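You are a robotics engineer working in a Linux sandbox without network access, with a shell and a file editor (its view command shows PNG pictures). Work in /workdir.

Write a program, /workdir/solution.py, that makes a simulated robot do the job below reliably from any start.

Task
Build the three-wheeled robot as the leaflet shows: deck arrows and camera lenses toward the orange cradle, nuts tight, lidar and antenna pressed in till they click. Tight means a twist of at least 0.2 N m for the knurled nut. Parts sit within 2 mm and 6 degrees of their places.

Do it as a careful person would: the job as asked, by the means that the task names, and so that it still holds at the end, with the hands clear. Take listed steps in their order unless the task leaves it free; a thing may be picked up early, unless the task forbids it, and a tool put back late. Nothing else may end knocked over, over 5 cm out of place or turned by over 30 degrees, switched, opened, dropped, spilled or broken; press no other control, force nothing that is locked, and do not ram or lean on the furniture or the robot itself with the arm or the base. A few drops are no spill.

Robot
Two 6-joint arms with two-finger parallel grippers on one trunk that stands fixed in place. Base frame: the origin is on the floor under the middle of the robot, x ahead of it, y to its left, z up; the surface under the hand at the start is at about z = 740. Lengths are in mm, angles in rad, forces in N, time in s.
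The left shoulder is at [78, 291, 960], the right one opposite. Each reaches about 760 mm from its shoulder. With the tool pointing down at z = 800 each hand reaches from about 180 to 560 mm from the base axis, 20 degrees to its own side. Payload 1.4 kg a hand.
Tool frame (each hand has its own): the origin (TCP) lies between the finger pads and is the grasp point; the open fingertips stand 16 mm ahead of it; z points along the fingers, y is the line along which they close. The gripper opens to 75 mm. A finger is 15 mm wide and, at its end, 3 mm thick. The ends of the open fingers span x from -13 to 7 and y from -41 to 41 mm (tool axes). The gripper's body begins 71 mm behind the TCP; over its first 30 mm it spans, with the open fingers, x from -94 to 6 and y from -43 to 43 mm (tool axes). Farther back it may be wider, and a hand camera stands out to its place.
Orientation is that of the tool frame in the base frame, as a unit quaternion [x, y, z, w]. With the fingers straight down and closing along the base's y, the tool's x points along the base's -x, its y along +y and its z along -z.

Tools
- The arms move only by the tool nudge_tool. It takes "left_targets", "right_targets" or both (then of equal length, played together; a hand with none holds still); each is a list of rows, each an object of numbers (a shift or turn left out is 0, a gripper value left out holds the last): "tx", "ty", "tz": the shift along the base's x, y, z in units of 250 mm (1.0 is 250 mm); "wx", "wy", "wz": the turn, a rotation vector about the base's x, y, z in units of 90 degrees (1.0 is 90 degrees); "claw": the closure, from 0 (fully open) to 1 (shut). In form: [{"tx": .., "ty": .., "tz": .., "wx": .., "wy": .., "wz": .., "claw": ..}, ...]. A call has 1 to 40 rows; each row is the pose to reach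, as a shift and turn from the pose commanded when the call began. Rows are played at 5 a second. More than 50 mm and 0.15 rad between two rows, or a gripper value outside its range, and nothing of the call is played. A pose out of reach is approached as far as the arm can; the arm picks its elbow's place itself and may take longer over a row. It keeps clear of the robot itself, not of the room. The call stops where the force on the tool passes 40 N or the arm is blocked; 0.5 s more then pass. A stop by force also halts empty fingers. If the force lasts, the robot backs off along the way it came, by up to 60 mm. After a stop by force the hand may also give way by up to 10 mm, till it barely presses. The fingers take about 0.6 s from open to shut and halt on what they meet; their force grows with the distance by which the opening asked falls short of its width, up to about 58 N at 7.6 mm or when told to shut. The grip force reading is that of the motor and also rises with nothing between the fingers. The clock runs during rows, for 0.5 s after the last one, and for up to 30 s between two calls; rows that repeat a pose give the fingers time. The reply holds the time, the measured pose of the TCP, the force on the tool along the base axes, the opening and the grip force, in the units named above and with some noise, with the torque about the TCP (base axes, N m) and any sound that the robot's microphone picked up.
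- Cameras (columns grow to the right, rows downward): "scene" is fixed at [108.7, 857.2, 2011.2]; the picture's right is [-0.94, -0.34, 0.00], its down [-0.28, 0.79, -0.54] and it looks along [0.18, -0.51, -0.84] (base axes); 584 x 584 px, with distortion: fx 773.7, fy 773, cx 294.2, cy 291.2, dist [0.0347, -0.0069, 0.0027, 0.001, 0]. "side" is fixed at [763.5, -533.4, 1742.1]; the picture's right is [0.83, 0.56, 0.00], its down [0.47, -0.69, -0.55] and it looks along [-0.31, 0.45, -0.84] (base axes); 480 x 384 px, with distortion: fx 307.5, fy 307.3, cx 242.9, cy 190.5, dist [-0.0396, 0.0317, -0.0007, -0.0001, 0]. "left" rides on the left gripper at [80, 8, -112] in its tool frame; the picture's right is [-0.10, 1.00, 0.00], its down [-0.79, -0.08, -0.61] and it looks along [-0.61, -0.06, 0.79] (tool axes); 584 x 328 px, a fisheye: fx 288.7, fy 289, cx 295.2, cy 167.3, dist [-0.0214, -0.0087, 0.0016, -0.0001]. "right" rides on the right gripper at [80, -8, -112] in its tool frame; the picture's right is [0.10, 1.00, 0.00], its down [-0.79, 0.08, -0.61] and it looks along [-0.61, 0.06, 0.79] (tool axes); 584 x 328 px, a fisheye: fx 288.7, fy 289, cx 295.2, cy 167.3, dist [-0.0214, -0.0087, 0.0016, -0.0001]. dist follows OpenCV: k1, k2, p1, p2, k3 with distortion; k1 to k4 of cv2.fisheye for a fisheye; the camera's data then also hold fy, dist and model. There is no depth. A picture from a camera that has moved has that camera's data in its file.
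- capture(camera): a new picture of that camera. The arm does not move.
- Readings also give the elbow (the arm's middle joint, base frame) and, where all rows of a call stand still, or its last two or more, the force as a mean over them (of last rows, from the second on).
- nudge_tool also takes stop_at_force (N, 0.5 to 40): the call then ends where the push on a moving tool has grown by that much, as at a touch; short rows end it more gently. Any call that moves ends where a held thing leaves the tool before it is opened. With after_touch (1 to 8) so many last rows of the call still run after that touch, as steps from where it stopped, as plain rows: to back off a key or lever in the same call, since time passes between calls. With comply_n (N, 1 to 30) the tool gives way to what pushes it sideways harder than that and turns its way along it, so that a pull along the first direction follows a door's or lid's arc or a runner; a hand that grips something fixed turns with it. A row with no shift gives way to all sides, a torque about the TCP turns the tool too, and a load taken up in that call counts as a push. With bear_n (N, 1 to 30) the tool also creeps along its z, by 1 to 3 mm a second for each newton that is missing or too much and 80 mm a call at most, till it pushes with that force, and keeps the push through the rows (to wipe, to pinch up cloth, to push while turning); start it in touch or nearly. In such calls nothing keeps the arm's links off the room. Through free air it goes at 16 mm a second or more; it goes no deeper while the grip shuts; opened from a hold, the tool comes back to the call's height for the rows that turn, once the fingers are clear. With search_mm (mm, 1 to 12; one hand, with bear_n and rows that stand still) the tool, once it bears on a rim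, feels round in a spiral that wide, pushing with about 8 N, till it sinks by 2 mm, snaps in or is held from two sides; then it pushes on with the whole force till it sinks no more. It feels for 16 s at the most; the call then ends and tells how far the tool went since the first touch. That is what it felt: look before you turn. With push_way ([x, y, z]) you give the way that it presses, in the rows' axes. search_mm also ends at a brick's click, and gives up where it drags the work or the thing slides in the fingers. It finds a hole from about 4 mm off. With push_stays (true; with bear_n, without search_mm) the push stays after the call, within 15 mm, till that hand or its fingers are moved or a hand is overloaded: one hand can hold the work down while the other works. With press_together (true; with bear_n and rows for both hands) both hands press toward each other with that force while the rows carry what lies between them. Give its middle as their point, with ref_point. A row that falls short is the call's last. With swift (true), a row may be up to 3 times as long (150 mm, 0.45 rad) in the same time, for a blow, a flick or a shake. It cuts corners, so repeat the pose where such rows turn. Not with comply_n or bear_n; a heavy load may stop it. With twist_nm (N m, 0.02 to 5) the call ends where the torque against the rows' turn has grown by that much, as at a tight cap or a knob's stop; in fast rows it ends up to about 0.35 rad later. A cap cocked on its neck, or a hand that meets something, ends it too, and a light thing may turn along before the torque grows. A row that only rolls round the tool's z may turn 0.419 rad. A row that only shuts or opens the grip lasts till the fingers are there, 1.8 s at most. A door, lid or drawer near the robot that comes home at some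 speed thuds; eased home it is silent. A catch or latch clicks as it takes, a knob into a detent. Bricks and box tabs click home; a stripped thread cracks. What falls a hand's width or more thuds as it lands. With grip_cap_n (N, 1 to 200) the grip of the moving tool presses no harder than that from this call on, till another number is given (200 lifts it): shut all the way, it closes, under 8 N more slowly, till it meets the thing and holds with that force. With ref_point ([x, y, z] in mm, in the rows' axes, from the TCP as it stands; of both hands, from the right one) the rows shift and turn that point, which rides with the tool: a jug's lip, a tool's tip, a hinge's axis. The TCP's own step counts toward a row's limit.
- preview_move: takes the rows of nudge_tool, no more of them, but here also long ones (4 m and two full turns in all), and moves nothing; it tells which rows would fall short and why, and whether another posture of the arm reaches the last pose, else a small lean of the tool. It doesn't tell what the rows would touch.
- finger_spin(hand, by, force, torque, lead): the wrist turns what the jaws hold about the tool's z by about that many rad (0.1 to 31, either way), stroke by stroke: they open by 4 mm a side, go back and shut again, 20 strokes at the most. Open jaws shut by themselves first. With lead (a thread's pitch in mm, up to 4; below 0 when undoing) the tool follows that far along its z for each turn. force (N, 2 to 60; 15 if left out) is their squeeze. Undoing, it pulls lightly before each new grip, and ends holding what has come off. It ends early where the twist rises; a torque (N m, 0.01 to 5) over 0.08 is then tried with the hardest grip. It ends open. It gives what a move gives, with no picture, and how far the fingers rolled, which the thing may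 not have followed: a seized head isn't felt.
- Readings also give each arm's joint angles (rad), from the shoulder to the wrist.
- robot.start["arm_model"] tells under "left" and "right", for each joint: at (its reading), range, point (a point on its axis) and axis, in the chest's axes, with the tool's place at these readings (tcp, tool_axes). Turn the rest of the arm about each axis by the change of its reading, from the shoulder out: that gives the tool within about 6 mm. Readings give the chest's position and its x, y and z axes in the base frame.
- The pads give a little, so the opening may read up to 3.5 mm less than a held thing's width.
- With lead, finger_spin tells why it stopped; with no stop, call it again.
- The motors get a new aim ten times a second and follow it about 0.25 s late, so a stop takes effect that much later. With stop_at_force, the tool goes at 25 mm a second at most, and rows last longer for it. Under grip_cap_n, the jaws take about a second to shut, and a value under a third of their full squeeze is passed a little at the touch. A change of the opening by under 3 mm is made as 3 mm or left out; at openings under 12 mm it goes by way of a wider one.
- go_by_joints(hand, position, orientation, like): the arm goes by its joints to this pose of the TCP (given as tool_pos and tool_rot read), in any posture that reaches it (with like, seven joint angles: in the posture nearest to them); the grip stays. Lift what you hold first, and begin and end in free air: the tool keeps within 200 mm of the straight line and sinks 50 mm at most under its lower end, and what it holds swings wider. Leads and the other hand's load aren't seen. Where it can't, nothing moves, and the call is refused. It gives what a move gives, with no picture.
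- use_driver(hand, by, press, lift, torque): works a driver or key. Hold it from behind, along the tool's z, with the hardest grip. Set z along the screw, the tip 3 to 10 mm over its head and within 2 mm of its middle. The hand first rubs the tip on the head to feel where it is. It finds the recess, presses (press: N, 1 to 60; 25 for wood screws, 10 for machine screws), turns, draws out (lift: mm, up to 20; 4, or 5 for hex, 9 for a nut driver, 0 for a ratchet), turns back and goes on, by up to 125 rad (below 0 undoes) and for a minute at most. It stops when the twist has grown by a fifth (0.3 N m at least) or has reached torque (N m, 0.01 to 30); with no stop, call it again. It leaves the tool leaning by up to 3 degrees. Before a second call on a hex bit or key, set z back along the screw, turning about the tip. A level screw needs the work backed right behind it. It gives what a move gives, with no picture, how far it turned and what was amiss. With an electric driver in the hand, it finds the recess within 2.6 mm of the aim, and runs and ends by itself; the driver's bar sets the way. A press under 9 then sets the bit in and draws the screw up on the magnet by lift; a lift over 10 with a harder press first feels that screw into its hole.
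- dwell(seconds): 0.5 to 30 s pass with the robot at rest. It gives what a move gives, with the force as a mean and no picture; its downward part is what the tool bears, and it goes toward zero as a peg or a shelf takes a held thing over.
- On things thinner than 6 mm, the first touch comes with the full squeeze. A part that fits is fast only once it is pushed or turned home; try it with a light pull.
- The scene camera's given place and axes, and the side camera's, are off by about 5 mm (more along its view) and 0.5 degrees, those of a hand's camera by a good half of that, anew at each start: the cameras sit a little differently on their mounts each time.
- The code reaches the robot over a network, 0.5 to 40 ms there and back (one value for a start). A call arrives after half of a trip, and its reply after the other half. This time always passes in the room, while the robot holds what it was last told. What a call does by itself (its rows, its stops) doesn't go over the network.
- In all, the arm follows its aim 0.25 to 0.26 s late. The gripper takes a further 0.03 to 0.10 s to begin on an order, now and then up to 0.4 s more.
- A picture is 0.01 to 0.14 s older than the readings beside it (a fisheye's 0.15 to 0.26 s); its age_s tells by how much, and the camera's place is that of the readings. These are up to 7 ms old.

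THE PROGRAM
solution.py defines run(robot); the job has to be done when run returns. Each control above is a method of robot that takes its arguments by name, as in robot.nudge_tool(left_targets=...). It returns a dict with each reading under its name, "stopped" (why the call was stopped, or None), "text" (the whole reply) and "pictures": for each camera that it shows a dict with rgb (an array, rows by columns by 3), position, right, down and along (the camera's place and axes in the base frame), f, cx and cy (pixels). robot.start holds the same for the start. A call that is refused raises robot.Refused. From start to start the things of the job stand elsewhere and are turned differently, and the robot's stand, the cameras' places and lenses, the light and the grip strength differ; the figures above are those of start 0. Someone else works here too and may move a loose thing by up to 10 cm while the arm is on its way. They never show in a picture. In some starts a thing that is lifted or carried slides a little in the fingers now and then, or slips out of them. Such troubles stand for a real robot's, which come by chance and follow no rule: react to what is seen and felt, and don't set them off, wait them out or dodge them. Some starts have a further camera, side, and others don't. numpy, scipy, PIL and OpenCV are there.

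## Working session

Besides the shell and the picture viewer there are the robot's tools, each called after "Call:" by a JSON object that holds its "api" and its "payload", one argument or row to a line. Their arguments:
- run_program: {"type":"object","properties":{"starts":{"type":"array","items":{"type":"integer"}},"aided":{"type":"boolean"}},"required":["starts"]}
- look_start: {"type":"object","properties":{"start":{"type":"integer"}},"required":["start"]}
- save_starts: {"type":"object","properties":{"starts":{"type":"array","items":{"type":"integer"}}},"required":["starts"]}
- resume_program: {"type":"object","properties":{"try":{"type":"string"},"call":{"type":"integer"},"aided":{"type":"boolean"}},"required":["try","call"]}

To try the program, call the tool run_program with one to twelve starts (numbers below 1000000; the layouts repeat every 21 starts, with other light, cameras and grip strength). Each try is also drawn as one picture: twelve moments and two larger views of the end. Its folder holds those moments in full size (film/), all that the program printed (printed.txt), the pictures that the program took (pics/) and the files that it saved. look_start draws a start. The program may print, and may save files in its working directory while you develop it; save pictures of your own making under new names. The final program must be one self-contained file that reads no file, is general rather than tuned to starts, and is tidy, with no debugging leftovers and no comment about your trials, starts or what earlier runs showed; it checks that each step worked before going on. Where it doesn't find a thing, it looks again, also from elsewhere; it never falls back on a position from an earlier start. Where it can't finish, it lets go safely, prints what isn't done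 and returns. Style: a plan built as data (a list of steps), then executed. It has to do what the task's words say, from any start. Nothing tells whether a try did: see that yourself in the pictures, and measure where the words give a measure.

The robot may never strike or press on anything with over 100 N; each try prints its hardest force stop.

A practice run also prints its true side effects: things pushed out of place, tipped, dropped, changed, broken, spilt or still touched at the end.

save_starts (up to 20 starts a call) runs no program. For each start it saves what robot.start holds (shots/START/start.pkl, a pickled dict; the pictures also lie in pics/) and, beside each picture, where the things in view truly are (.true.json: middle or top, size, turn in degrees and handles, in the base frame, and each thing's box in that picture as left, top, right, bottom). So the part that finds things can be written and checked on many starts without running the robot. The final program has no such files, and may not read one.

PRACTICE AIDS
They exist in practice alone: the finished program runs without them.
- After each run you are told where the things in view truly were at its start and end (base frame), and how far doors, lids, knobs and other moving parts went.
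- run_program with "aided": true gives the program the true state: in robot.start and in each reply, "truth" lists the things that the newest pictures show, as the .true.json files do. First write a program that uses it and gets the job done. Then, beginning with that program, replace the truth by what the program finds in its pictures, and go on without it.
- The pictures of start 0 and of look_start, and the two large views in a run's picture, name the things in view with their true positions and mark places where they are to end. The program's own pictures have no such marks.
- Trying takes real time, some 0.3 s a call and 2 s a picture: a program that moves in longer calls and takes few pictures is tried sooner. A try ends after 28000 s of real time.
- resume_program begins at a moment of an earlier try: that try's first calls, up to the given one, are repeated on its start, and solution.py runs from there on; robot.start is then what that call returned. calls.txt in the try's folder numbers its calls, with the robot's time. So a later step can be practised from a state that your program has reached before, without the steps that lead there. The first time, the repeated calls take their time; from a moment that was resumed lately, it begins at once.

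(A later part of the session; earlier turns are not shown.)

```bash
cd /workdir; cat src/h_eyes.py src/e_search.py
```

```text
# ---------------------------------------------------------------- looking

KIT = {"lower": 1, "upper": 1, "battery": 1, "computer": 1, "drive": 3, "long": 3, "nut": 3,
       "lidar": 1, "stereo": 1, "antenna": 1, "short": 3}
DECKS, SPACERS = ("lower", "upper"), ("short", "long")
SWEEP = [(-120, 170), (-130, 440), (70, 470), (230, 420), (190, 150)]


class Eyes:
    """Takes the cameras where they are needed, and keeps the list of bodies true to what they show."""

    def __init__(self, rig):
        self.rig, self.sight, self.album, self.chassis, self.faced, self.hints = rig, rig.sight, [], None, [], {}

    def parts(self, kind):
        return [body for body in self.sight.bodies if body.kind == kind]

    def missing(self):
        return [kind for kind, count in KIT.items() for _ in range(count - len(self.parts(kind)))]

    def keep(self, count):
        """Drops all but the last pictures."""
        while len(self.album) > count:
            self.sight.forget(self.album.pop(0))

    def shoot(self, camera):
        """A new picture, by which the camera's place is corrected from what is built so far.

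        If that fits badly, arm and work may stand further from their places than was thought.
        """
        sight, picture = self.sight, self.rig.capture(camera)
        self.album.append(picture)
        self.keep(30)
        built = [body for body in sight.bodies if body is self.chassis or body.seated and body.kind in DECKS]
        prior, trials, areas = sight.belief, [], np.array([sight.presence(picture, body)[1] for body in built])
        for doubt in (0, 0.3, 0.8) if camera in HANDS and areas.sum() > 2500 else (0,):
            sight.belief = prior.copy()
            if doubt:
                sight.doubt(camera, doubt ** 2)
                self.jostle(4 * doubt, 4 * doubt)
            shares = [max(sight.fit(picture, body) or 0, 0.44) for body in built]
            trials.append((shares @ areas / (areas.sum() + 1) - 0.1 * doubt ** 0.25, sight.belief))
            if doubt: note("  doubt", camera, doubt, shares, areas, [trial[0] for trial in trials])  #dbg
            if trials[-1][0] > 0.53:
                break
        sight.belief = max(trials, key=lambda trial: trial[0])[1]
        return picture

    def jostle(self, distance, degrees):
        """Allows for what is built having shifted and turned in the jig, in which it has some play."""
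        built = [self.chassis, *(body for body in self.sight.bodies if body.seated)]
        self.sight.nudge(built, np.zeros(3), spread(distance, distance, 0.02, 0.02, 0.02, degrees))

    def look(self, arm, target, near, far, slope, **wishes):
        travel(arm, Space(arm).viewpoint(np.array(target, float), near, far, slope, **wishes))
        return self.shoot(arm.hand)

    def nearest_arm(self, point):
        return min(self.rig.arms.values(), key=lambda arm: norm(arm_base(arm.hand) - point) + 1000 * bool(arm.load))

    def spot_chassis(self, pictures):
        """Takes the best of several tries at fitting the chassis to these two pictures, if it fits both."""
        sight, found, trials = self.sight, [], []
        spots = shift(*np.mgrid[250:700:10, -300:300:10].reshape(2, -1), BENCH) @ STATION
        for order in (pictures, pictures[::-1]):
            search = Search(sight, order[:1])
            likeliest = spots[np.argsort(-search.merit("station", spots, 400)[0])[:300]]
            found += [(frame, order) for frame in search.distinct("station", likeliest, 80, 1, 2)]
        prior, chassis = sight.belief.copy(), sight.add("station", sight.station, np.eye(6))
        for frame, order in 2 * found:
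            sight.belief = prior.copy()
            sight.belief.put(chassis, frame, spread(35, 35, 0.01, 0.01, 0.01, 8))
            shares = [sight.fit(picture, chassis) or 0 for picture in order]
            trials.append((sum(shares) * all(shares), sight.belief))
        share, sight.belief = max([(0, prior), *trials], key=lambda trial: trial[0])
        if share:
            self.chassis = chassis
        else:
            sight.forget(chassis)

    def calibrate(self):
        """Finds the chassis, and learns from it how the arms and cameras truly stand."""
        sight = self.sight
        for heading in (1.05, 1.25, 0.85, 1.1):
            pictures = []
            for arm in self.rig.arms.values():
                travel(arm, PARKED[arm.hand] + (SIDE[arm.hand] * heading, 0, 0, 0, 0, 0))
                pictures.append(self.shoot(arm.hand))
            for picture in pictures:
                for finger in sight.fingers[picture.camera][:2]:
                    sight.fit(picture, finger)
            self.spot_chassis(pictures)
            if self.chassis:
                break
        else:
            raise Trouble("the chassis is not to be seen")
        sight.station = sight.where(self.chassis) @ STATION
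        for arm in self.rig.arms.values():
            for roll, slope in ((-70, 60), (0, 75), (70, 45)):
                target = carry(sight.where(self.chassis), (0, 0, 40))
                picture = self.look(arm, target, 270, 340, slope, roll=radians(roll))
                for finger in sight.fingers[arm.hand][:2]:
                    sight.fit(picture, finger)
        sight.station = sight.where(self.chassis) @ STATION
        self.chassis.kind, self.chassis.shape = "chassis", SHAPES["chassis"]
        for kind, frame in (("jig", sight.where(self.chassis)), ("racks", sight.station)):
            sight.tie(sight.add(kind, frame, np.eye(6)), self.chassis, frame, spread(0.3, 0.3, 0.1, 0.01, 0.01, 0.05))
        Search(sight, self.album).find("leaflet")

    def sweep(self):
        """Pictures of the whole bench."""
        for arm in self.rig.arms.values():
            for x, y in SWEEP:
                target = carry(self.sight.station, (x, -SIDE[arm.hand] * y, 0))
                with suppress(Trouble):
                    self.look(arm, target + self.sight.random.normal(size=3) * (20, 20, 0), 300, 460, 60)
            travel(arm, PARKED[arm.hand])
        for camera in self.rig.fixed_cameras:
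            self.shoot(camera)

    def search(self):
        """Looks in the pictures at hand for whatever is not known; tells whether all is known then."""
        search = Search(self.sight, self.album, self.hints)
        for kind in ["leaflet"] * (not self.parts("leaflet")) + self.missing():
            search.find(kind)
            note("found", kind, [self.sight.where(body)[:3, 3] for body in self.parts(kind)[-1:]])  #dbg
        return not self.missing()

    def survey(self):
        for _ in range(2):
            self.sweep()
            if self.search():
                break
        self.rig.floor = BENCH
        self.keep(0)

    def check(self, picture, *wanted):
        """Fits the loose parts that are near in the picture and looks for any that are gone; tells whether none was."""
        sight, gone = self.sight, []
        for body in sorted(sight.bodies, key=lambda body: -body.shape.radius):
            if body.kind in KIT and not body.seated and not body.hand:
                gain, area = sight.presence(picture, body)
                if body in wanted or area > 300:
                    unlike = gain < -0.8
                    share = sight.fit(picture, body, 0.68 if unlike else 0.4)
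                    if unlike and not share or share == 0 and (gain < 0.3 or body in wanted):
                        gone.append(body)
            elif body in wanted:
                sight.fit(picture, body, 0.4)
        if gone:
            self.relocate(gone)
        return not gone

    def relocate(self, bodies):
        """Looks for these parts anew: first round where they were, then all over the bench."""
        places = [self.sight.where(body)[:3, 3] for body in bodies]
        note("relocate", [body.kind for body in bodies], places)  #dbg
        for body in bodies:
            self.sight.forget(body)
        self.keep(1)
        self.rig.floor = BENCH + 60
        for place in places[:3]:
            ways = []
            for slope in (70, 45):
                picture = self.look(self.nearest_arm(place), (*place[:2], BENCH + 20), 300, 420, slope, unlike=ways)
                ways.append(self.sight.where(picture)[:3, 2])
        if self.search():
            self.rig.floor = BENCH
        else:
            self.survey()

    def face(self, body):
        """Tells the stereo camera's front from its back by the lighter strip under its lenses."""
        sight, evidence, ways = self.sight, 0, []
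        patches = np.array([[(11.65, y, z) for y in np.linspace(-half, half, 9) for z in heights]
                            for half, heights in ((25, (3.5, 5.5, 7.5)), (12, (15, 18, 21)))])
        for _ in range(4):
            frame = sight.where(body)
            picture = self.look(self.nearest_arm(frame[:3, 3]), carry(frame, body.shape.middle), 200, 340, 40,
                                unlike=[frame[:3, 1]] * 3 + ways)
            if not self.check(picture, body):
                return
            camera = inverse(sight.where(body)) @ sight.where(picture)
            side = np.sign(camera[0, 3])
            points = carry(inverse(camera), patches * (side, 1, 1))
            pixels, depth = picture.pixels(points), norm(points, axis=2)
            clear = sight.cast(picture, unit(points).reshape(-1, 3))[0].reshape(depth.shape)
            seen = picture.shows(pixels) & (clear > depth - 2)
            if seen.mean(1).min() > 0.4:
                strip, panel = (np.median(row[mask]) for row, mask in zip(sample(picture.tones, pixels)[..., 0], seen))
                evidence += side * np.clip(np.log(strip / panel) / 0.2 - 1, -1, 1) * abs(unit(camera[:3, 3])[0])
                note("face", side, np.log(strip / panel), evidence, camera[:3, 3])  #dbg
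            if abs(evidence) > 0.45:
                break
            ways = [sight.where(picture)[:3, 2]]
        if evidence < 0:
            sight.belief.values[body] = sight.belief.values[body] @ HALF_TURNS[1]
        self.faced.append(body)
# ---------------------------------------------------------------- finding bodies

class Canvas:
    """A picture, with how well the bodies known so far explain each of its pixels."""

    def __init__(self, sight, picture, skip=None):
        grid = np.stack(np.meshgrid(*(np.arange(0.5, n, 2) for n in picture.size)), -1)
        self.picture, self.skip, self.rays, self.shown = picture, skip, picture.rays(grid), picture.shows(grid)
        self.layers = np.dstack([shades(picture.tones), np.zeros(picture.size[::-1], np.float32)])
        self.depth = np.zeros(self.shown.shape, np.float32)
        self.bench = np.zeros(self.shown.shape, bool)
        self.paint(sight)

    def paint(self, sight, body=None):
        """Works out what to expect, all over or round one body."""
        self.camera = sight.where(self.picture)
        low, high = np.zeros(2, int), np.array(self.shown.shape[::-1])
        if body:
            pixels = self.picture.pixels(carry(inverse(self.camera) @ sight.where(body), body.shape.edge_points)) / 2
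            low, high = np.maximum(low, pixels.min(0).astype(int) - 4), np.minimum(high, pixels.max(0).astype(int) + 5)
        if (high <= low).any():
            return
        part, full = np.s_[low[1]:high[1], low[0]:high[0]], np.s_[2 * low[1]:2 * high[1], 2 * low[0]:2 * high[0]]
        rays = self.rays.reshape(*self.shown.shape, 3)[part]
        depth, material, normal = sight.cast(self.picture, rays.reshape(-1, 3), self.skip)
        depth, material = depth.reshape(rays.shape[:2]), material.reshape(rays.shape[:2])
        self.depth[part] = cv2.erode(depth.astype(np.float32), np.ones((3, 3))) * self.shown[part]
        self.bench[part] = ~np.isin(material, [MATERIAL[name] for name in ("unknown", "gripper", "paper")])
        seen = self.layers[full][..., :3]
        expected = np.dstack([shades(lit(material, normal[:, 2].reshape(depth.shape))), material]).astype(np.float32)
        expected = np.pad(expected.repeat(2, 0).repeat(2, 1), ((2, 2), (2, 2), (0, 0)), "edge")
        beside = [expected[i:, j:][:seen.shape[0], :seen.shape[1]] for i, j in ((2, 2), (0, 0), (0, 4), (4, 0), (4, 4))]
        best = explained(seen, beside[0][..., :3], beside[0][..., 3].astype(int))
        for other in beside[1:]:
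            differs = abs(other - beside[0]).max(2) > 0.1
            rival = explained(seen[differs], other[differs, :3], other[differs, 3].astype(int))
            best[differs] = np.maximum(best[differs], rival)
        self.layers[full + (3,)] = best

    def clues(self, material):
        """Lines of sight of the unexplained pixels that look like this material, and their weights."""
        layers = self.layers[:2 * self.shown.shape[0]:2, :2 * self.shown.shape[1]:2]
        best = np.max([likeness(layers[..., :3], shade, material) for shade in shades(lit(material, np.arange(2)))], 0)
        gain = np.clip(best - layers[..., 3] - 1, 0, 3) * (self.bench & (self.depth > 60))
        index = np.flatnonzero(gain)
        depth = self.depth.ravel()[index]
        lines = self.rays[index] @ self.camera[:3, :3].T * depth[:, None]
        return lines, gain.ravel()[index] * depth / self.picture.focal[0]

    def gains(self, shape, frames, count):
        """For each pose of the shape, the gain in log likelihood over the pixels that it would cover, and their number.

        The fewer points of its skin are used, the rougher the poses are taken to be, and the less a mismatch costs.
        """
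        relative = (inverse(self.camera) @ frames).astype(np.float32)
        out = np.zeros((2, len(frames)))
        middles = relative[:, :3, :3] @ shape.middle + relative[:, :3, 3]
        reach = 1.3 * shape.radius * self.picture.focal[0] / norm(middles, axis=1)
        near = np.flatnonzero(self.picture.shows(self.picture.pixels(middles), -reach[:, None], False))
        if len(near):
            turned = np.swapaxes(relative[near, :3, :3], 1, 2)
            points = shape.skin[:count].astype(np.float32) @ turned + relative[near, None, :3, 3]
            depth, pixels = norm(points, axis=2), self.picture.pixels(points)
            facing = -(shape.skin_normals[:count].astype(np.float32) @ turned * points).sum(2) / depth
            free = cv2.remap(self.depth, *np.moveaxis(pixels / 2 - 0.25, 2, 0).astype(np.float32), cv2.INTER_NEAREST)
            area = np.maximum(facing, 0) * (free > depth - 12) * (self.picture.focal[0] / np.maximum(depth, 250)) ** 2
            area *= shape.skin_areas(count)
            seen, material = sample(self.layers, pixels), shape.skin_materials[:count]
            expected = shades(lit(material, frames[near, 2, :3] @ shape.skin_normals[:count].T))
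            gain = np.clip(likeness(seen[..., :3], expected, material) - seen[..., 3], -min(4, count / 40), 6)
            out[:, near] = (gain * area).sum(1), area.sum(1)
        return out

    def align(self, sight, body, cov):
        """The twist, of those that this covariance allows, that best lays the body on its colours."""
        frame, root, random = sight.where(body), np.linalg.cholesky(cov), sight.random

        def merit(crowd):
            gain, area = self.gains(body.shape, twisted(frame, crowd @ root.T), 700 if body.shape.radius > 80 else 250)
            return gain - 0.02 * np.median(area) * (crowd ** 2).sum(1)

        crowd = random.normal(size=(500, 6)) * random.uniform(0.5, 1.6, (500, 1))
        crowd = crowd[np.argsort(-merit(crowd))[:60]]
        for _ in range(24):
            a, b, c = (random.permutation(crowd) for _ in range(3))
            crowd = np.vstack([crowd, a + random.uniform(0.2, 0.9, (60, 1)) * (b - c)])
            crowd = crowd[np.argsort(-merit(crowd))[:60]]
        return root @ crowd[0]


class Search:
    """Looks for bodies in several pictures at once, by trying poses against the colours that are still unexplained."""

    def __init__(self, sight, pictures, hints=None):
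        self.sight, self.random, self.hints = sight, sight.random, hints or {}
        self.canvases = [Canvas(sight, picture) for picture in pictures]

    def merit(self, kind, frames, count):
        """Gain of each pose, less a little for a tilt or a place above the bench, and its gain per pixel."""
        gain, area = sum(canvas.gains(SHAPES[kind], frames, count) for canvas in self.canvases)
        known, lift = KINDS[kind], self.lift(kind, frames)
        ups = np.array([*known.stances, *known.tumbles])[:, 2, :3]
        tilt = np.arccos(np.clip(frames[:, 2, :3] @ ups.T, -1, 1)).min(1)
        doubt = 0.02 * np.minimum(lift, 4) + 0.002 * lift + 0.05 * (tilt / known.tilts) ** 2
        inside = self.sight.on_bench(frames[:, :3, 3], -30) & ((frames[:, 0, 3] > 180) | (abs(frames[:, 1, 3]) > 450))
        return np.where(inside, gain - np.minimum(abs(gain), 10000) * doubt, -np.inf), gain / np.maximum(area, 1)

    @staticmethod
    def lift(kind, frames):
        return (frames[:, 2, :3] @ SHAPES[kind].corners.T).min(1) + frames[:, 2, 3] - BENCH

    def guesses(self, kind, material, count, stances):
        """Poses that put a point of this material on an unexplained pixel of its colour."""
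        shape = SHAPES[kind]
        clues = [canvas.clues(material) for canvas in self.canvases]
        weights = np.concatenate([weight for _, weight in clues]).astype(float)
        if not len(weights):
            return np.zeros((0, 4, 4))
        pick = self.random.choice(len(weights), count, p=weights / weights.sum())
        ways = np.vstack([way for way, _ in clues])[pick]
        origins = np.repeat([canvas.camera[:3, 3] for canvas in self.canvases], [len(way) for way, _ in clues], 0)[pick]
        frames = turn("z", KINDS[kind].swing * self.random.uniform(-1, 1, count)) @ self.random.choice(stances, count)
        raised = self.random.exponential(30 if kind in self.hints else 8, count) * (self.random.random(count) < 0.3)
        on_top = self.random.random(count) < 0.5 * (kind in self.hints)
        beneath = np.clip((origins + ways)[:, 2] - BENCH, 0, STUD_TOP) * on_top
        frames[:, 2, 3] = KINDS[kind].raised * np.where(beneath > 12, beneath, raised) - self.lift(kind, frames)
        ways = unit(ways)
        choices = self.random.choice(np.flatnonzero(shape.skin_materials == material), (count, 4))
        facing = np.einsum("nij,nkj,ni->nk", frames[:, :3, :3], shape.skin_normals[choices], ways)
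        points = np.einsum("nij,nj->ni", frames[:, :3, :3], shape.skin[choices[np.arange(count), facing.argmin(1)]])
        run = (frames[:, 2, 3] + points[:, 2] - origins[:, 2]) / np.minimum(ways[:, 2], -0.05)
        frames[:, :2, 3] = (origins + ways * run[:, None] - points)[:, :2]
        return frames

    def shaken(self, kind, frames, size, count):
        """So many poses near each of these, the first being the pose itself."""
        shape, known = SHAPES[kind], KINDS[kind]
        sigma = np.array([shape.radius, shape.radius, 25 * known.raised, 5 * known.tilts, 5 * known.tilts, 1.5]) * size
        twists = self.random.normal(size=(len(frames), count, 6)) * sigma
        twists *= self.random.random(twists.shape) < 0.6
        twists[:, 0] = 0
        twists, frames = twists.reshape(-1, 6), frames.repeat(count, 0)
        out = self.turned(kind, frames, spin(twists[:, 3:]))
        out[:, :3, 3] += twists[:, :3]
        lift = self.lift(kind, out)
        out[:, 2, 3] -= np.where((lift < 0) | (self.random.random(len(out)) < 0.2) & twists.any(1), lift, 0)
        return out

    @staticmethod
    def turned(kind, frames, rotations):
        middle = SHAPES[kind].middle
        turned = rotations @ frames[..., :3, :3]
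        return pose(turned, frames[..., :3, 3] + (frames[..., :3, :3] - turned) @ middle)

    def refined(self, kind, frames, rounds):
        for keep, size, count in rounds:
            tried = self.shaken(kind, frames[:keep], size, 28)
            merit = self.merit(kind, tried, count)[0].reshape(-1, 28)
            frames = tried.reshape(-1, 28, 4, 4)[np.arange(len(merit)), merit.argmax(1)][np.argsort(-merit.max(1))]
        return frames

    def distinct(self, kind, frames, apart, angle, count):
        """The first few of these poses that differ from all before them in place or in a turn that matters."""
        chosen = frames[:1]
        for frame in frames[1:]:
            traces = np.einsum("nij,kij->nk", chosen[:, :3, :3], (frame @ KINDS[kind].turns)[:, :3, :3]).max(1)
            near = norm(chosen[:, :3, 3] - frame[:3, 3], axis=1) < apart
            if len(chosen) < count and not (near & (traces > 1 + 2 * np.cos(angle))).any():
                chosen = np.concatenate([chosen, frame[None]])
        return chosen

    def candidates(self, kind, tumbled, barred=(), least=0):
        """The likeliest few poses of one more body of this kind, away from the barred places, with their gains."""
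        known, radius, areas = KINDS[kind], SHAPES[kind].radius, SHAPES[kind].material_areas
        stances = np.array([*known.stances, *known.tumbles]) if tumbled else known.stances
        materials = np.flatnonzero((areas > 0.08 * areas.max()) & (np.arange(len(areas)) != MATERIAL["unknown"]))
        guesses = [self.guesses(kind, material, 1400 // len(materials), stances) for material in materials]
        frames = np.concatenate([*guesses, self.hints.get(kind, np.zeros((0, 4, 4)))])
        for place in barred:
            frames = frames[norm(frames[:, :3, 3] - place, axis=1) > 1.5 * radius]
        if not len(frames):
            return []
        frames = self.distinct(kind, frames[np.argsort(-self.merit(kind, frames, 48)[0])[:300]], radius, 0.9, 18)
        frames = self.refined(kind, frames, [(18, 0.25, 64), (14, 0.15, 96)])
        frames = self.refined(kind, self.distinct(kind, frames, radius / 2, 0.4, 6), [(6, 0.1, 128), (6, 0.05, 200)])
        if len(known.turns) < len(ROUND):
            turns, first = turn("z", np.linspace(-1, 1, 90) * known.swing), frames[0, :3, :3]
            around = np.concatenate([self.turned(kind, frames[:1], axes @ turns[:, :3, :3] @ axes.T)
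                                     for axes in (np.eye(3), first)])
            around = around[np.argsort(-self.merit(kind, around, 400)[0])]
            frames = np.concatenate([frames[:4], self.distinct(kind, around, radius, 0.4, 4)])
        frames = self.refined(kind, frames, [(8, 0.06, 300), (6, 0.04, 400)])
        frames = self.refined(kind, self.distinct(kind, frames, radius / 2, 0.4, 4), [(4, 0.025, 400), (4, 0.015, 400)])
        return [(frame, gain) for frame, gain, per_pixel in zip(frames, *self.merit(kind, frames, 700))
                if gain > least + 40 and per_pixel > 0.1]

    def fitted(self, kind, frame, most):
        """Adds a body and fits it to the pictures that show it best; gives it with the share of its edges found."""
        known, size = KINDS[kind], 2 + SHAPES[kind].radius / 40
        tilt = np.degrees(known.tilts)
        body = self.sight.add(kind, frame, spread(size, size, 0.1 + 3 * known.raised, tilt, tilt, 4))
        areas = np.array([canvas.gains(body.shape, frame[None], 100)[1, 0] for canvas in self.canvases])
        pictures = [self.canvases[k].picture for k in np.argsort(-areas)[:most] if areas[k] > 15]
        shares = [self.sight.fit(picture, body, 0.33) for picture in pictures]
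        shares = [share for share in shares if share is not None]
        return body, sum(shares) / (len(shares) + 0.2)

    def find(self, kind):
        """Adds the likeliest body of this kind, by colours and edges, to the belief; None if there is no likely one.

        A part that is being handled may have tumbled, which is believed only if that also suits the colours better.
        """
        sight, tried, handled = self.sight, [], kind in self.hints
        for attempt in range(3):
            least = max((gain for share, gain, _ in tried if share > 0.36), default=0)
            barred = [frame[:3, 3] for *_, frame in tried if attempt == 2]
            for frame, gain in self.candidates(kind, attempt == 1, barred, least):
                before = sight.belief.copy()
                body, share = self.fitted(kind, frame, 4)
                tried.append((share * (share > 0.55 or attempt != 1), gain, sight.where(body)))
                note("  candidate", kind, frame[:3, 3], frame[2, :3], gain, share)  #dbg
                sight.forget(body)
                sight.belief = before
                if share > 0.66 and not handled:
                    break
            share, _, frame = max(tried, key=lambda trial: trial[0] + 0.1 * np.log(trial[1]), default=(0, 0, None))
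            if share > 0.36 and (attempt or not handled):
                body, _ = self.fitted(kind, frame, 8)
                for canvas in self.canvases:
                    canvas.paint(sight, body)
                return body
        return None
```

```bash
cd /workdir; cat src/i_grasps.py
```

```text
# ---------------------------------------------------------------- grasps and moves

HOVER, DETOUR, GRAZE = 45.0, 2.5, -2.0
NUT_WIDTH, NUT_FREE, NUT_LIFT = 26.2, 37.5, 5.3
ACROSS = turn("z", np.pi / 2)
PAD = np.array([(4.9, 13.3), (-3.6, 13.3), (-22, -8), (4.9, -8)])
LOW_BALLS = np.array([(82, 0, -115, 18), (5, 0, 14.5, 1.5), (-3, 0, 14.5, 1.5), (-85, 0, -66, 14), (-44, 0, -165, 35)])
PINCHES = turn("y", np.pi - radians(np.arange(42, 63, 2))) @ shift(4.6, 0, -14.3)
# Tool poses of a hand that lies on its side, from the point on which the back of its lower fingertip rests.
PAW_OPENING = 56.0
PAWS = np.array([turn("y", np.pi - lean) @ turn("z", side * np.pi / 2) @ shift(-1, side * (PAW_OPENING + 5) / 2, -15.5)
                 for lean in radians(np.arange(50, 81, 5)) for side in (-1, 1)])
# Tool poses from a nut's foot, with the pads centred on the knurl and the fingertips just above the deck.
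TWIRLS = np.array([shift(-4.3, 0, 4.5 + 16 * np.cos(lean) + 6.6 * np.sin(lean)) @ turn("y", np.pi - lean)
                   for lean in radians(np.arange(0, 61, 7.5))])

# Pairs of faces that the pads can take: the frame between them, whose y is the line of closing, their distance,
# their half sizes along x and z, and a cost for a poor hold or a poor view. A cylinder has one half size of 0.
HANDLES = {
    "drive": [(np.eye(4), 35.1, 13.5, 14.4, 0),
              *((shift(30.8) @ turn("x", roll), 54, 9.5, 0, 0.7) for roll in radians(np.arange(-63, 64, 9)))],
    "short": [(np.eye(4), 14, 0, 15, 0), (SIDES[0], 30, 5, 5, 0)],
    "long": [(np.eye(4), 14, 0, 25, 0), (SIDES[0], 50, 5, 5, 0)],
    "lower": [(shift(-8.1, 0, 10) @ ACROSS, 42.4, 39, 6, 0), (shift(52.1, 0, 7.5) @ ACROSS, 40.4, 31, 3.5, 0),
              (shift(52.1, 0, 7.5), 62.4, 20, 3.5, 0), *((shift(-8.1, y, 10), 2.3, 12, 6, 2) for y in (-38.1, 38.1))],
    "upper": [*((shift(z=10.5) @ way, 37, 0, 6.5, 0) for way in ROUND[:12]),
              (shift(57.9, 0, 7.5) @ ACROSS, 30.3, 36, 3.5, 0)],
    "nut": [(shift(z=11.65), NUT_WIDTH, 0, 5.3, 0)],
    "battery": [(shift(z=15) @ ACROSS, 35.3, 35.5, 15, 0), (shift(z=15), 71, 17.6, 15, 0)],
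    "computer": [(shift(z=8.35) @ ACROSS, 33, 27.6, 8.35, 0), (shift(z=8.35), 55.2, 16.5, 8.35, 0)],
    "stereo": [(shift(z=13.8) @ ACROSS, 23, 14, 13.8, 2.2), (shift(z=13.8), 65.1, 11.5, 13.8, 0)],
    "lidar": [(shift(z=32.8), 46.2, 0, 10.5, 0)],
    "antenna": [(shift(z=48), 8.3, 0, 20, 0)],
}


class Grasps:
    """The tool poses, in a part's frame, at which the pads hold it firmly and nothing else of the hand touches it."""

    def __init__(self, kind):
        shape, found, pad = SHAPES[kind], [], ConvexHull(PAD).equations
        leans = turn("y", np.pi + radians(np.arange(-135, 136, 7.5)))
        for frame, width, half_x, half_z, poor in HANDLES[kind]:
            face = np.mgrid[-half_x:half_x + 0.1:1.5, 0:1, -half_z:half_z + 0.1:0.5].reshape(3, -1).T
            heights = np.linspace(-half_z, half_z, 2 * int(half_z / 6) + 3) if half_z else [0]
            anchors = [(0, 0, z) for z in heights]
            anchors += [(x, 0, half_z / 2) for x in (5 - half_x, half_x - 5) if half_x > 15]
            depths = shift(z=[-4.5, -8, -11.5] if half_x * half_z == 0 else [-7.5, -11])
            for depth, anchor in itertools.product(depths, pose(at=anchors)):
                tools = (anchor @ leans[:, None] @ HALF_TURNS @ depth).reshape(-1, 4, 4)
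                points = carry(inverse(tools), face)[..., ::2]
                touch = (points @ pad[:, :2].T + pad[:, 2] < 0).all(-1)[..., None]
                count = touch.sum(1) + 1e-6
                middle = (points * touch).sum(1) / count
                extent = np.sqrt(((points - middle[:, None]) ** 2 * touch).sum((1, 2)) / count[:, 0])
                tools = frame @ tools
                balls = placed(tools, hand_balls("left", width + 5))
                gap = (shape.distance(balls[..., :3].reshape(-1, 3)).reshape(len(tools), -1) - balls[..., 3]).min(1)
                lever = norm(tools[:, :3, 3] + 7 * tools[:, :3, 2] - shape.middle, axis=1)
                cost = ((3.5 / np.maximum(extent, 0.1)) ** 2 + (lever / 40) ** 2 + (max(width - 55, 0) / 9) ** 2
                        + 2 * abs(frame[2, 1]) + poor)
                found += [(tools[k], width, cost[k]) for k in np.flatnonzero((extent > 1.9) & (gap > 0.5))]
        tools, widths, costs = (np.array(column) for column in zip(*found))
        signs = ((KINDS[kind].turns[:, None] @ tools) * np.sqrt(np.arange(2, 18)).reshape(4, 4)).sum((2, 3)).min(0)
        unlike = np.unique(signs.round(5), return_index=True)[1]
        self.tools, self.widths, self.costs = tools[unlike], widths[unlike], costs[unlike]


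@dataclass
class Move:
    """One pick and one put of a part: at its seat if final, else on the bench."""
    arm: Arm
    grasp: np.ndarray
    width: float
    target: np.ndarray
    final: bool
    cost: float = 0  #dbg


@dataclass
class Stroke:
    """A turn of the hand round a nut: its first pose from the nut's foot, the angle, and where on that it comes down.

    On the way back the open fingers are lifted so as to pass over whatever stands beside the nut.
    """
    arm: Arm
    first: np.ndarray
    span: float
    entry: float
    lift: float


class Planner:
    """Chooses hand and grasp for taking a part to its seat, or to a spot on the bench from which that is easier."""

    def __init__(self, rig):
        self.rig, self.sight, self.grasps = rig, rig.sight, {kind: Grasps(kind) for kind in HANDLES}

    def costs(self, body, frames, grasps, widths, rise=HOVER, careful=True, stretch=8):
        """For each arm, part frame and grasp, how awkward it is to come down on the part from that far above."""
        tools = frames[:, None] @ grasps
        low = (tools[..., 2, :] @ np.c_[LOW_BALLS[:, :3], np.ones(len(LOW_BALLS))].T - LOW_BALLS[:, 3]).min(-1)
        index = np.nonzero((low > BENCH + GRAZE) & (tools[..., 2, 2] < 0.05) & (abs(tools[..., 2, 1]) < 0.7))
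        costs = np.full((2, *tools.shape[:2]), np.inf)
        for arm, cost in zip(self.rig.arms.values(), costs):
            ends = arm.joints_for(shift(z=[0, rise])[:, None] @ tools[index])
            cost[index] = arm.strain(ends).mean(0) + 0.8 * (1 + tools[index][:, 2, 2]) + 2 * tools[index][:, 2, 1] ** 2
            elbow = np.nan_to_num(ends[..., 2]).min(0)
            cost[index] += stretch * (np.maximum(1.05 - elbow, 0) ** 2 + np.maximum(1.4 - elbow, 0) ** 2 / 25)
            if careful:
                space, gaps = Space(arm, skip=[body]), np.where(np.isfinite(cost), FAR, GRAZE)
                heights = rise * np.linspace(0, 1, 3 + int(rise / 40)) ** 1.5
                for height, width in itertools.product(heights, set(widths)):
                    clear = np.argwhere((gaps > GRAZE) & (widths == width))
                    for first in range(0, len(clear), 250):
                        chunk = tuple(clear[first:first + 250].T)
                        postures = arm.joints_for(backed(tools[chunk], height))
                        found = space.clearance(postures, min(width + 7, OPEN), loaded=False)
                        gaps[chunk] = np.minimum(gaps[chunk], np.nan_to_num(found, nan=GRAZE))
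                cost += np.where(gaps > GRAZE, np.maximum(6 - gaps, 0) ** 2 / 14 + 8 * np.maximum(1 - gaps, 0), np.inf)
        return costs

    def stances(self, body):
        """The ways to put the part on the bench: upright, and also on its nearest side if it is not upright now.

        A drive unit that is put down most of the way upright rolls the rest of the way by itself.
        """
        known, frame = KINDS[body.kind], self.sight.where(body)
        stances = ROUND[:max(len(ROUND) // len(known.turns), 1)] @ known.stances[0]
        if body.kind not in DECKS and (frame @ known.turns)[:, 2, 2].max() < 0.7:
            ups = np.array(SIDES)[:, 2, :3]
            side = (ups @ frame[2, :3] - np.ptp(body.shape.corners @ ups.T, axis=0) / 100).argmax()
            rolls = radians([-28, 28]) if body.kind == "drive" else ()
            stances = np.concatenate([stances, ROUND[::3] @ SIDES[side], *(stances[::2] @ turn("x", a) for a in rolls)])
        stances = stances @ shift(*-body.shape.middle)
        return shift(z=-carry(stances, body.shape.corners)[..., 2].min(1)) @ stances

    def spots(self, body):
        """Part frames at free places, indexed by place and stance, then by turns that don't matter; and their costs."""
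        sight, shape, turns, stances = self.sight, body.shape, KINDS[body.kind].turns, self.stances(body)
        places = np.mgrid[215:620:13, -600:600:13, 0:1].reshape(3, -1).T + np.r_[sight.random.uniform(0, 13, 2), BENCH]
        if body.kind in DECKS:
            on_racks = DECK_RACKS.repeat(40, 0) + sight.random.uniform(-1, 1, (80, 3)) * (28, 24, 0)
            places[:80] = carry(sight.station, on_racks)
        reach = norm(carry(stances, shape.edge_points)[..., :2], axis=2).max()
        disc = np.mgrid[-96:97:12, -96:97:12, 9:10].reshape(3, -1).T
        disc = np.vstack([disc[norm(disc[:, :2], axis=1) < reach], *carry(ROUND, [(reach, 0, 9), (reach, 0, 60)])])
        balls = placed(pose(at=places), np.c_[disc, np.zeros(len(disc))])
        room = Space(self.rig.arms["left"], skip=[body]).gaps(balls, floor=1).min(1)
        room[:80] *= 2 if body.kind in DECKS else 1
        room[~sight.on_bench(places, reach + 25)] = 0
        far = np.array([norm((places - arm_base(hand))[:, :2], axis=1) for hand in HANDS])
        chosen, free = [], room > 6.5
        for distance in [far.max(0), *far] * 6:
            if free.any():
                chosen.append(np.where(free, abs(distance - 400) / 10 - np.minimum(room, 25), np.inf).argmin())
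                free &= norm(places - places[chosen[-1]], axis=1) > 30 + 3 * len(chosen)
        frames = pose(at=places[chosen])[:, None, None] @ stances[:, None] @ turns
        return frames.reshape(-1, len(turns), 4, 4), np.repeat(np.maximum(25 - room[chosen], 0) / 15, len(stances))

    def plan(self, body, seats, seat_costs, rise, whim):
        """The first move of the cheapest way to any of these seat frames; None if there is no way from where it is.

        The costs of the picks are blurred by the whim, so that a further try is not the same as the last.
        """
        grasps, turns = self.grasps[body.kind], KINDS[body.kind].turns
        picks = self.costs(body, self.sight.where(body) @ turns, grasps.tools, grasps.widths)
        picks += whim * self.sight.random.random(picks.shape) + whim * self.sight.random.random((2, 1, 1))
        puts = self.costs(body, seats, grasps.tools, grasps.widths, rise, stretch=50) + seat_costs[..., None]
        ranks = [(costs.min((0, 1)) + grasps.costs) for costs in (picks, puts)]
        if not np.isfinite(ranks[0]).any():
            return None
        direct = (picks.min(1) + puts.min(1)).min(0) + grasps.costs
        chosen = np.unique([np.argsort(rank)[:150] for rank in (*ranks, direct)])
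        picks, puts, effort = picks[..., chosen], puts[..., chosen], grasps.costs[chosen]
        tools, widths = grasps.tools[chosen], grasps.widths[chosen]
        taken, seated = picks.min(1) + effort, puts.min(1)
        onward = seated
        if (taken + seated).min() >= ranks[0].min() + ranks[1].min() + DETOUR:
            spots, spot_costs = self.spots(body)
            rests, checked = np.zeros((2, len(spots), len(chosen))), {}
            for spot, frames in enumerate(spots):
                rests[:, spot] = self.costs(body, frames, tools, widths, careful=False).min(1)
            while len(spots):
                onward = seated
                for _ in range(2):
                    values = (rests + (onward + effort)[:, None]).min((0, 2)) + spot_costs + DETOUR
                    detours = rests + values[:, None]
                    onward = np.minimum(seated, detours.min(1))
                side, grasp = np.unravel_index((taken + onward).argmin(), taken.shape)
                spot = detours[side, :, grasp].argmin()
                if spot in checked or seated[side, grasp] <= onward[side, grasp]:
                    break
                checked[spot] = self.costs(body, spots[spot], tools, widths)
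                rests[:, spot] = checked[spot].min(1)
        total = taken + onward
        note("plan", body.kind, "direct", (taken + seated).min(), "best", total.min(), "pick", ranks[0].min(), "seat", ranks[1].min())  #dbg
        if not np.isfinite(total).any():
            return None
        side, grasp = np.unravel_index(total.argmin(), total.shape)
        final = seated[side, grasp] <= onward[side, grasp]
        target = seats[puts[side, :, grasp].argmin()] if final else spots[spot, checked[spot][side, :, grasp].argmin()]
        spun = turns[picks[side, :, grasp].argmin()]
        return Move(self.rig.arms[HANDS[side]], spun @ tools[grasp], widths[grasp], target @ inverse(spun), final)

    def stroke(self, body, seat, whim):
        """A long and easy clockwise turn of the nut; the whim makes it another one."""
        frames, arms = pose(at=seat[:3, 3]) @ np.tile(ROUND[::-1], (2, 1, 1)), list(self.rig.arms.values())
        starts, turns, returns, entries = (
            self.costs(body, shift(z=lift) @ frames, TWIRLS, np.full(len(TWIRLS), width), rise, stretch=stretch)
            for lift, width, rise, stretch in (
                (0, NUT_FREE - 1, 8, 0), (0, NUT_WIDTH - 5, 8, 100),
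                (NUT_LIFT, NUT_FREE - 6, 8, 100), (NUT_LIFT, NUT_FREE - 6, HOVER + 8, 8)))
        rolls = np.array([arm.joints_for(frames[:, None] @ TWIRLS)[..., 5] for arm in arms])
        costs = np.where(abs(rolls) < 1.27, (turns + returns) / 2, np.inf) + 30 * (TWIRLS[:, 2, 2] > -0.68)
        costs += whim * self.sight.random.random((2, 1, len(TWIRLS)))
        best, starts = (np.inf, None), np.minimum(starts, 30)
        for count in range(2, 11 - 2 * whim):
            start, whole, downs = (sliding_window_view(part, count + 1, 1) for part in (starts, costs, entries))
            downs = downs + abs(np.arange(count + 1) - count / 2) / 2
            effort = (start[..., :3].mean(-1) + whole.mean(-1) + downs.min(-1) / 4 + 7) / count
            choice = np.unravel_index(effort.argmin(), effort.shape)
            if effort[choice] < best[0]:
                best = effort[choice], (*choice, count * radians(15), downs[choice].argmin() * radians(15))
        if not best[1]:
            raise Trouble(f"no hand can turn the {body.name}")
        side, start, lean, span, entry = best[1]
        arm, first = arms[side], ROUND[-1 - start % len(ROUND)] @ TWIRLS[lean]
        postures = arm.joints_for(pose(at=seat[:3, 3]) @ turn("z", np.linspace(0, -span, 30)) @ first)
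        space = Space(arm, skip=[body])
        gap = min(space.clearance(postures, NUT_FREE + more, loaded=False).min() for more in (0, 4, 8))
        note("stroke cost", best[0], "start", starts[side, start:start + 3, lean], "whole", costs[side, start:start + int(span / 0.26) + 1, lean], gap)  #dbg
        return Stroke(arm, first, span, entry, NUT_LIFT * (gap < 2.5))

    def haul(self, body, whim):
        """The arm, a pinch on the part's near end however askew, its width, and a free way to drag it nearer."""
        frame, tools, sizes = self.sight.where(body), [], []
        points = carry(frame, body.shape.edge_points)
        heights = BENCH + np.maximum(np.array([0.6, 0.75, 0.9]) * np.ptp(points[:, 2]), 13)
        headings = turn("z", radians(np.arange(-90, 91, 6)))
        for heading, bite, height in itertools.product(headings, (5, 7, 9, 12, 16), heights):
            along, across = (points @ heading[:3, :2]).T
            tip = along[abs(across - (across.max() + across.min()) / 2) > np.ptp(across) / 2 - 0.7].min() + bite
            low, high = np.percentile(across[along < tip + 4], (0, 100))
            if high - low < OPEN - 7:
                tools += list(heading @ shift(tip, (low + high) / 2, height) @ PINCHES)
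                sizes += [(4 * np.ceil((high - low) / 4), bite)] * len(PINCHES)
        tools, (widths, bites) = np.reshape(tools, (-1, 4, 4)), np.reshape(sizes, (-1, 2)).T
        costs = self.costs(body, UPRIGHT, tools, widths, stretch=2)[:, 0]
        costs += 120 / bites + (np.maximum(widths - 52, 0) / 7) ** 2
        if not np.isfinite(costs).any():
            return None
        side, best = np.unravel_index((costs + whim * self.sight.random.random(costs.shape)).argmin(), costs.shape)
        arm = self.rig.arms[HANDS[side]]
        ways, costs = self.ways(arm, body)
        stages = pose(at=ways[:, None] * np.linspace(0.25, 1, 4)[:, None]).reshape(-1, 4, 4)
        efforts = self.costs(body, stages, tools[[best]], widths[[best]], 10, stretch=0)[side].reshape(len(ways), -1)
        note("haul", arm.hand, "bite", bites[best], "width", widths[best], "lean", np.degrees(np.arccos(-tools[best][2, 2])), np.degrees(arm.joints_for(tools[best])))  #dbg
        way = ways[(costs + np.minimum(efforts, 100).mean(1)).argmin()]
        return arm, inverse(frame) @ tools[best], widths[best], way

    def ways(self, arm, body):
        """Ways over the bench that bring the part nearer to the arm, and their costs."""
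        frame = self.sight.where(body)
        points, middle = carry(frame, body.shape.edge_points), carry(frame, body.shape.middle)
        out, ball = arm.outward(middle), np.r_[middle, norm((points - middle)[:, :2], axis=1).max()]
        ways = carry(turn("z", radians(np.arange(-75, 76, 15))), np.outer((-35, -55, -80), out)).reshape(-1, 3)
        stages = pose(at=ways[:, None] * np.linspace(0.25, 1, 4)[:, None])
        room = Space(arm, skip=[body]).gaps(placed(stages, ball[None]), floor=1)
        return ways, np.maximum(8 - room, 0).max((1, 2)) + ways @ out / 4

    def paw(self, body, whim):
        """The arm, a tool pose at which one finger rests on the part's top, and a free way to draw it nearer."""
        frame, choices = self.sight.where(body), []
        middle, top = carry(frame, body.shape.middle), carry(frame, body.shape.corners)[:, 2].max()
        for arm in self.rig.arms.values():
            out, (ways, costs), space = arm.outward(middle), self.ways(arm, body), Space(arm, skip=[body])
            spots = np.r_[middle[:2], top] - np.outer((0, 5, 10, 15), out)
            solid = body.shape.distance(carry(inverse(frame), spots - 3 * UP - 7 * out)) < 0.5
            headings = turn("z", np.arctan2(out[1], out[0]) + radians([-12, 0, 12]))
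            for spot, heading in itertools.product(spots[solid] if solid.any() else spots[:1], headings):
                tools = pose(at=spot) @ heading @ PAWS
                for tool in tools[np.isfinite(arm.strain(arm.joints_for(tools)))]:
                    postures = arm.joints_for(pose(at=[[HOVER * UP, 0 * UP, way / 2, way] for way in ways]) @ tool)
                    gaps = np.nan_to_num(space.clearance(postures.reshape(-1, 6), PAW_OPENING), nan=GRAZE)
                    gaps = gaps.reshape(len(ways), -1).min(1)
                    total = costs + np.where(gaps > 0, np.maximum(14 - gaps, 0) ** 2 / 8, np.inf)
                    total += arm.strain(postures).max(1) + norm((spot - middle)[:2]) / 10
                    total += whim * self.sight.random.random()
                    choices.append((total.min(), arm, inverse(frame) @ tool, ways[total.argmin()]))
        cost, *choice = min(choices, key=lambda choice: choice[0], default=[np.inf])
        note("paw", cost, len(choices), choice and (choice[0].hand, np.degrees(choice[0].joints_for(frame @ choice[1])), choice[2]))  #dbg
        return choice if np.isfinite(cost) else None

    def spot_for(self, arm):
        """Where the arm can set down what it holds."""
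        body = arm.load
        spots, spot_costs = self.spots(body)
        frames, grasp, side = spots.reshape(-1, 4, 4), inverse(self.sight.belief.values[body]), HANDS.index(arm.hand)
        for careful in (True, False):
            costs = self.costs(body, frames, grasp[None], np.array([arm.opening]), careful=careful)[side, :, 0]
            if np.isfinite(costs).any():
                return frames[(costs + spot_costs.repeat(spots.shape[1])).argmin()]
        raise Trouble(f"there is no place to set the {body.name} down")
```

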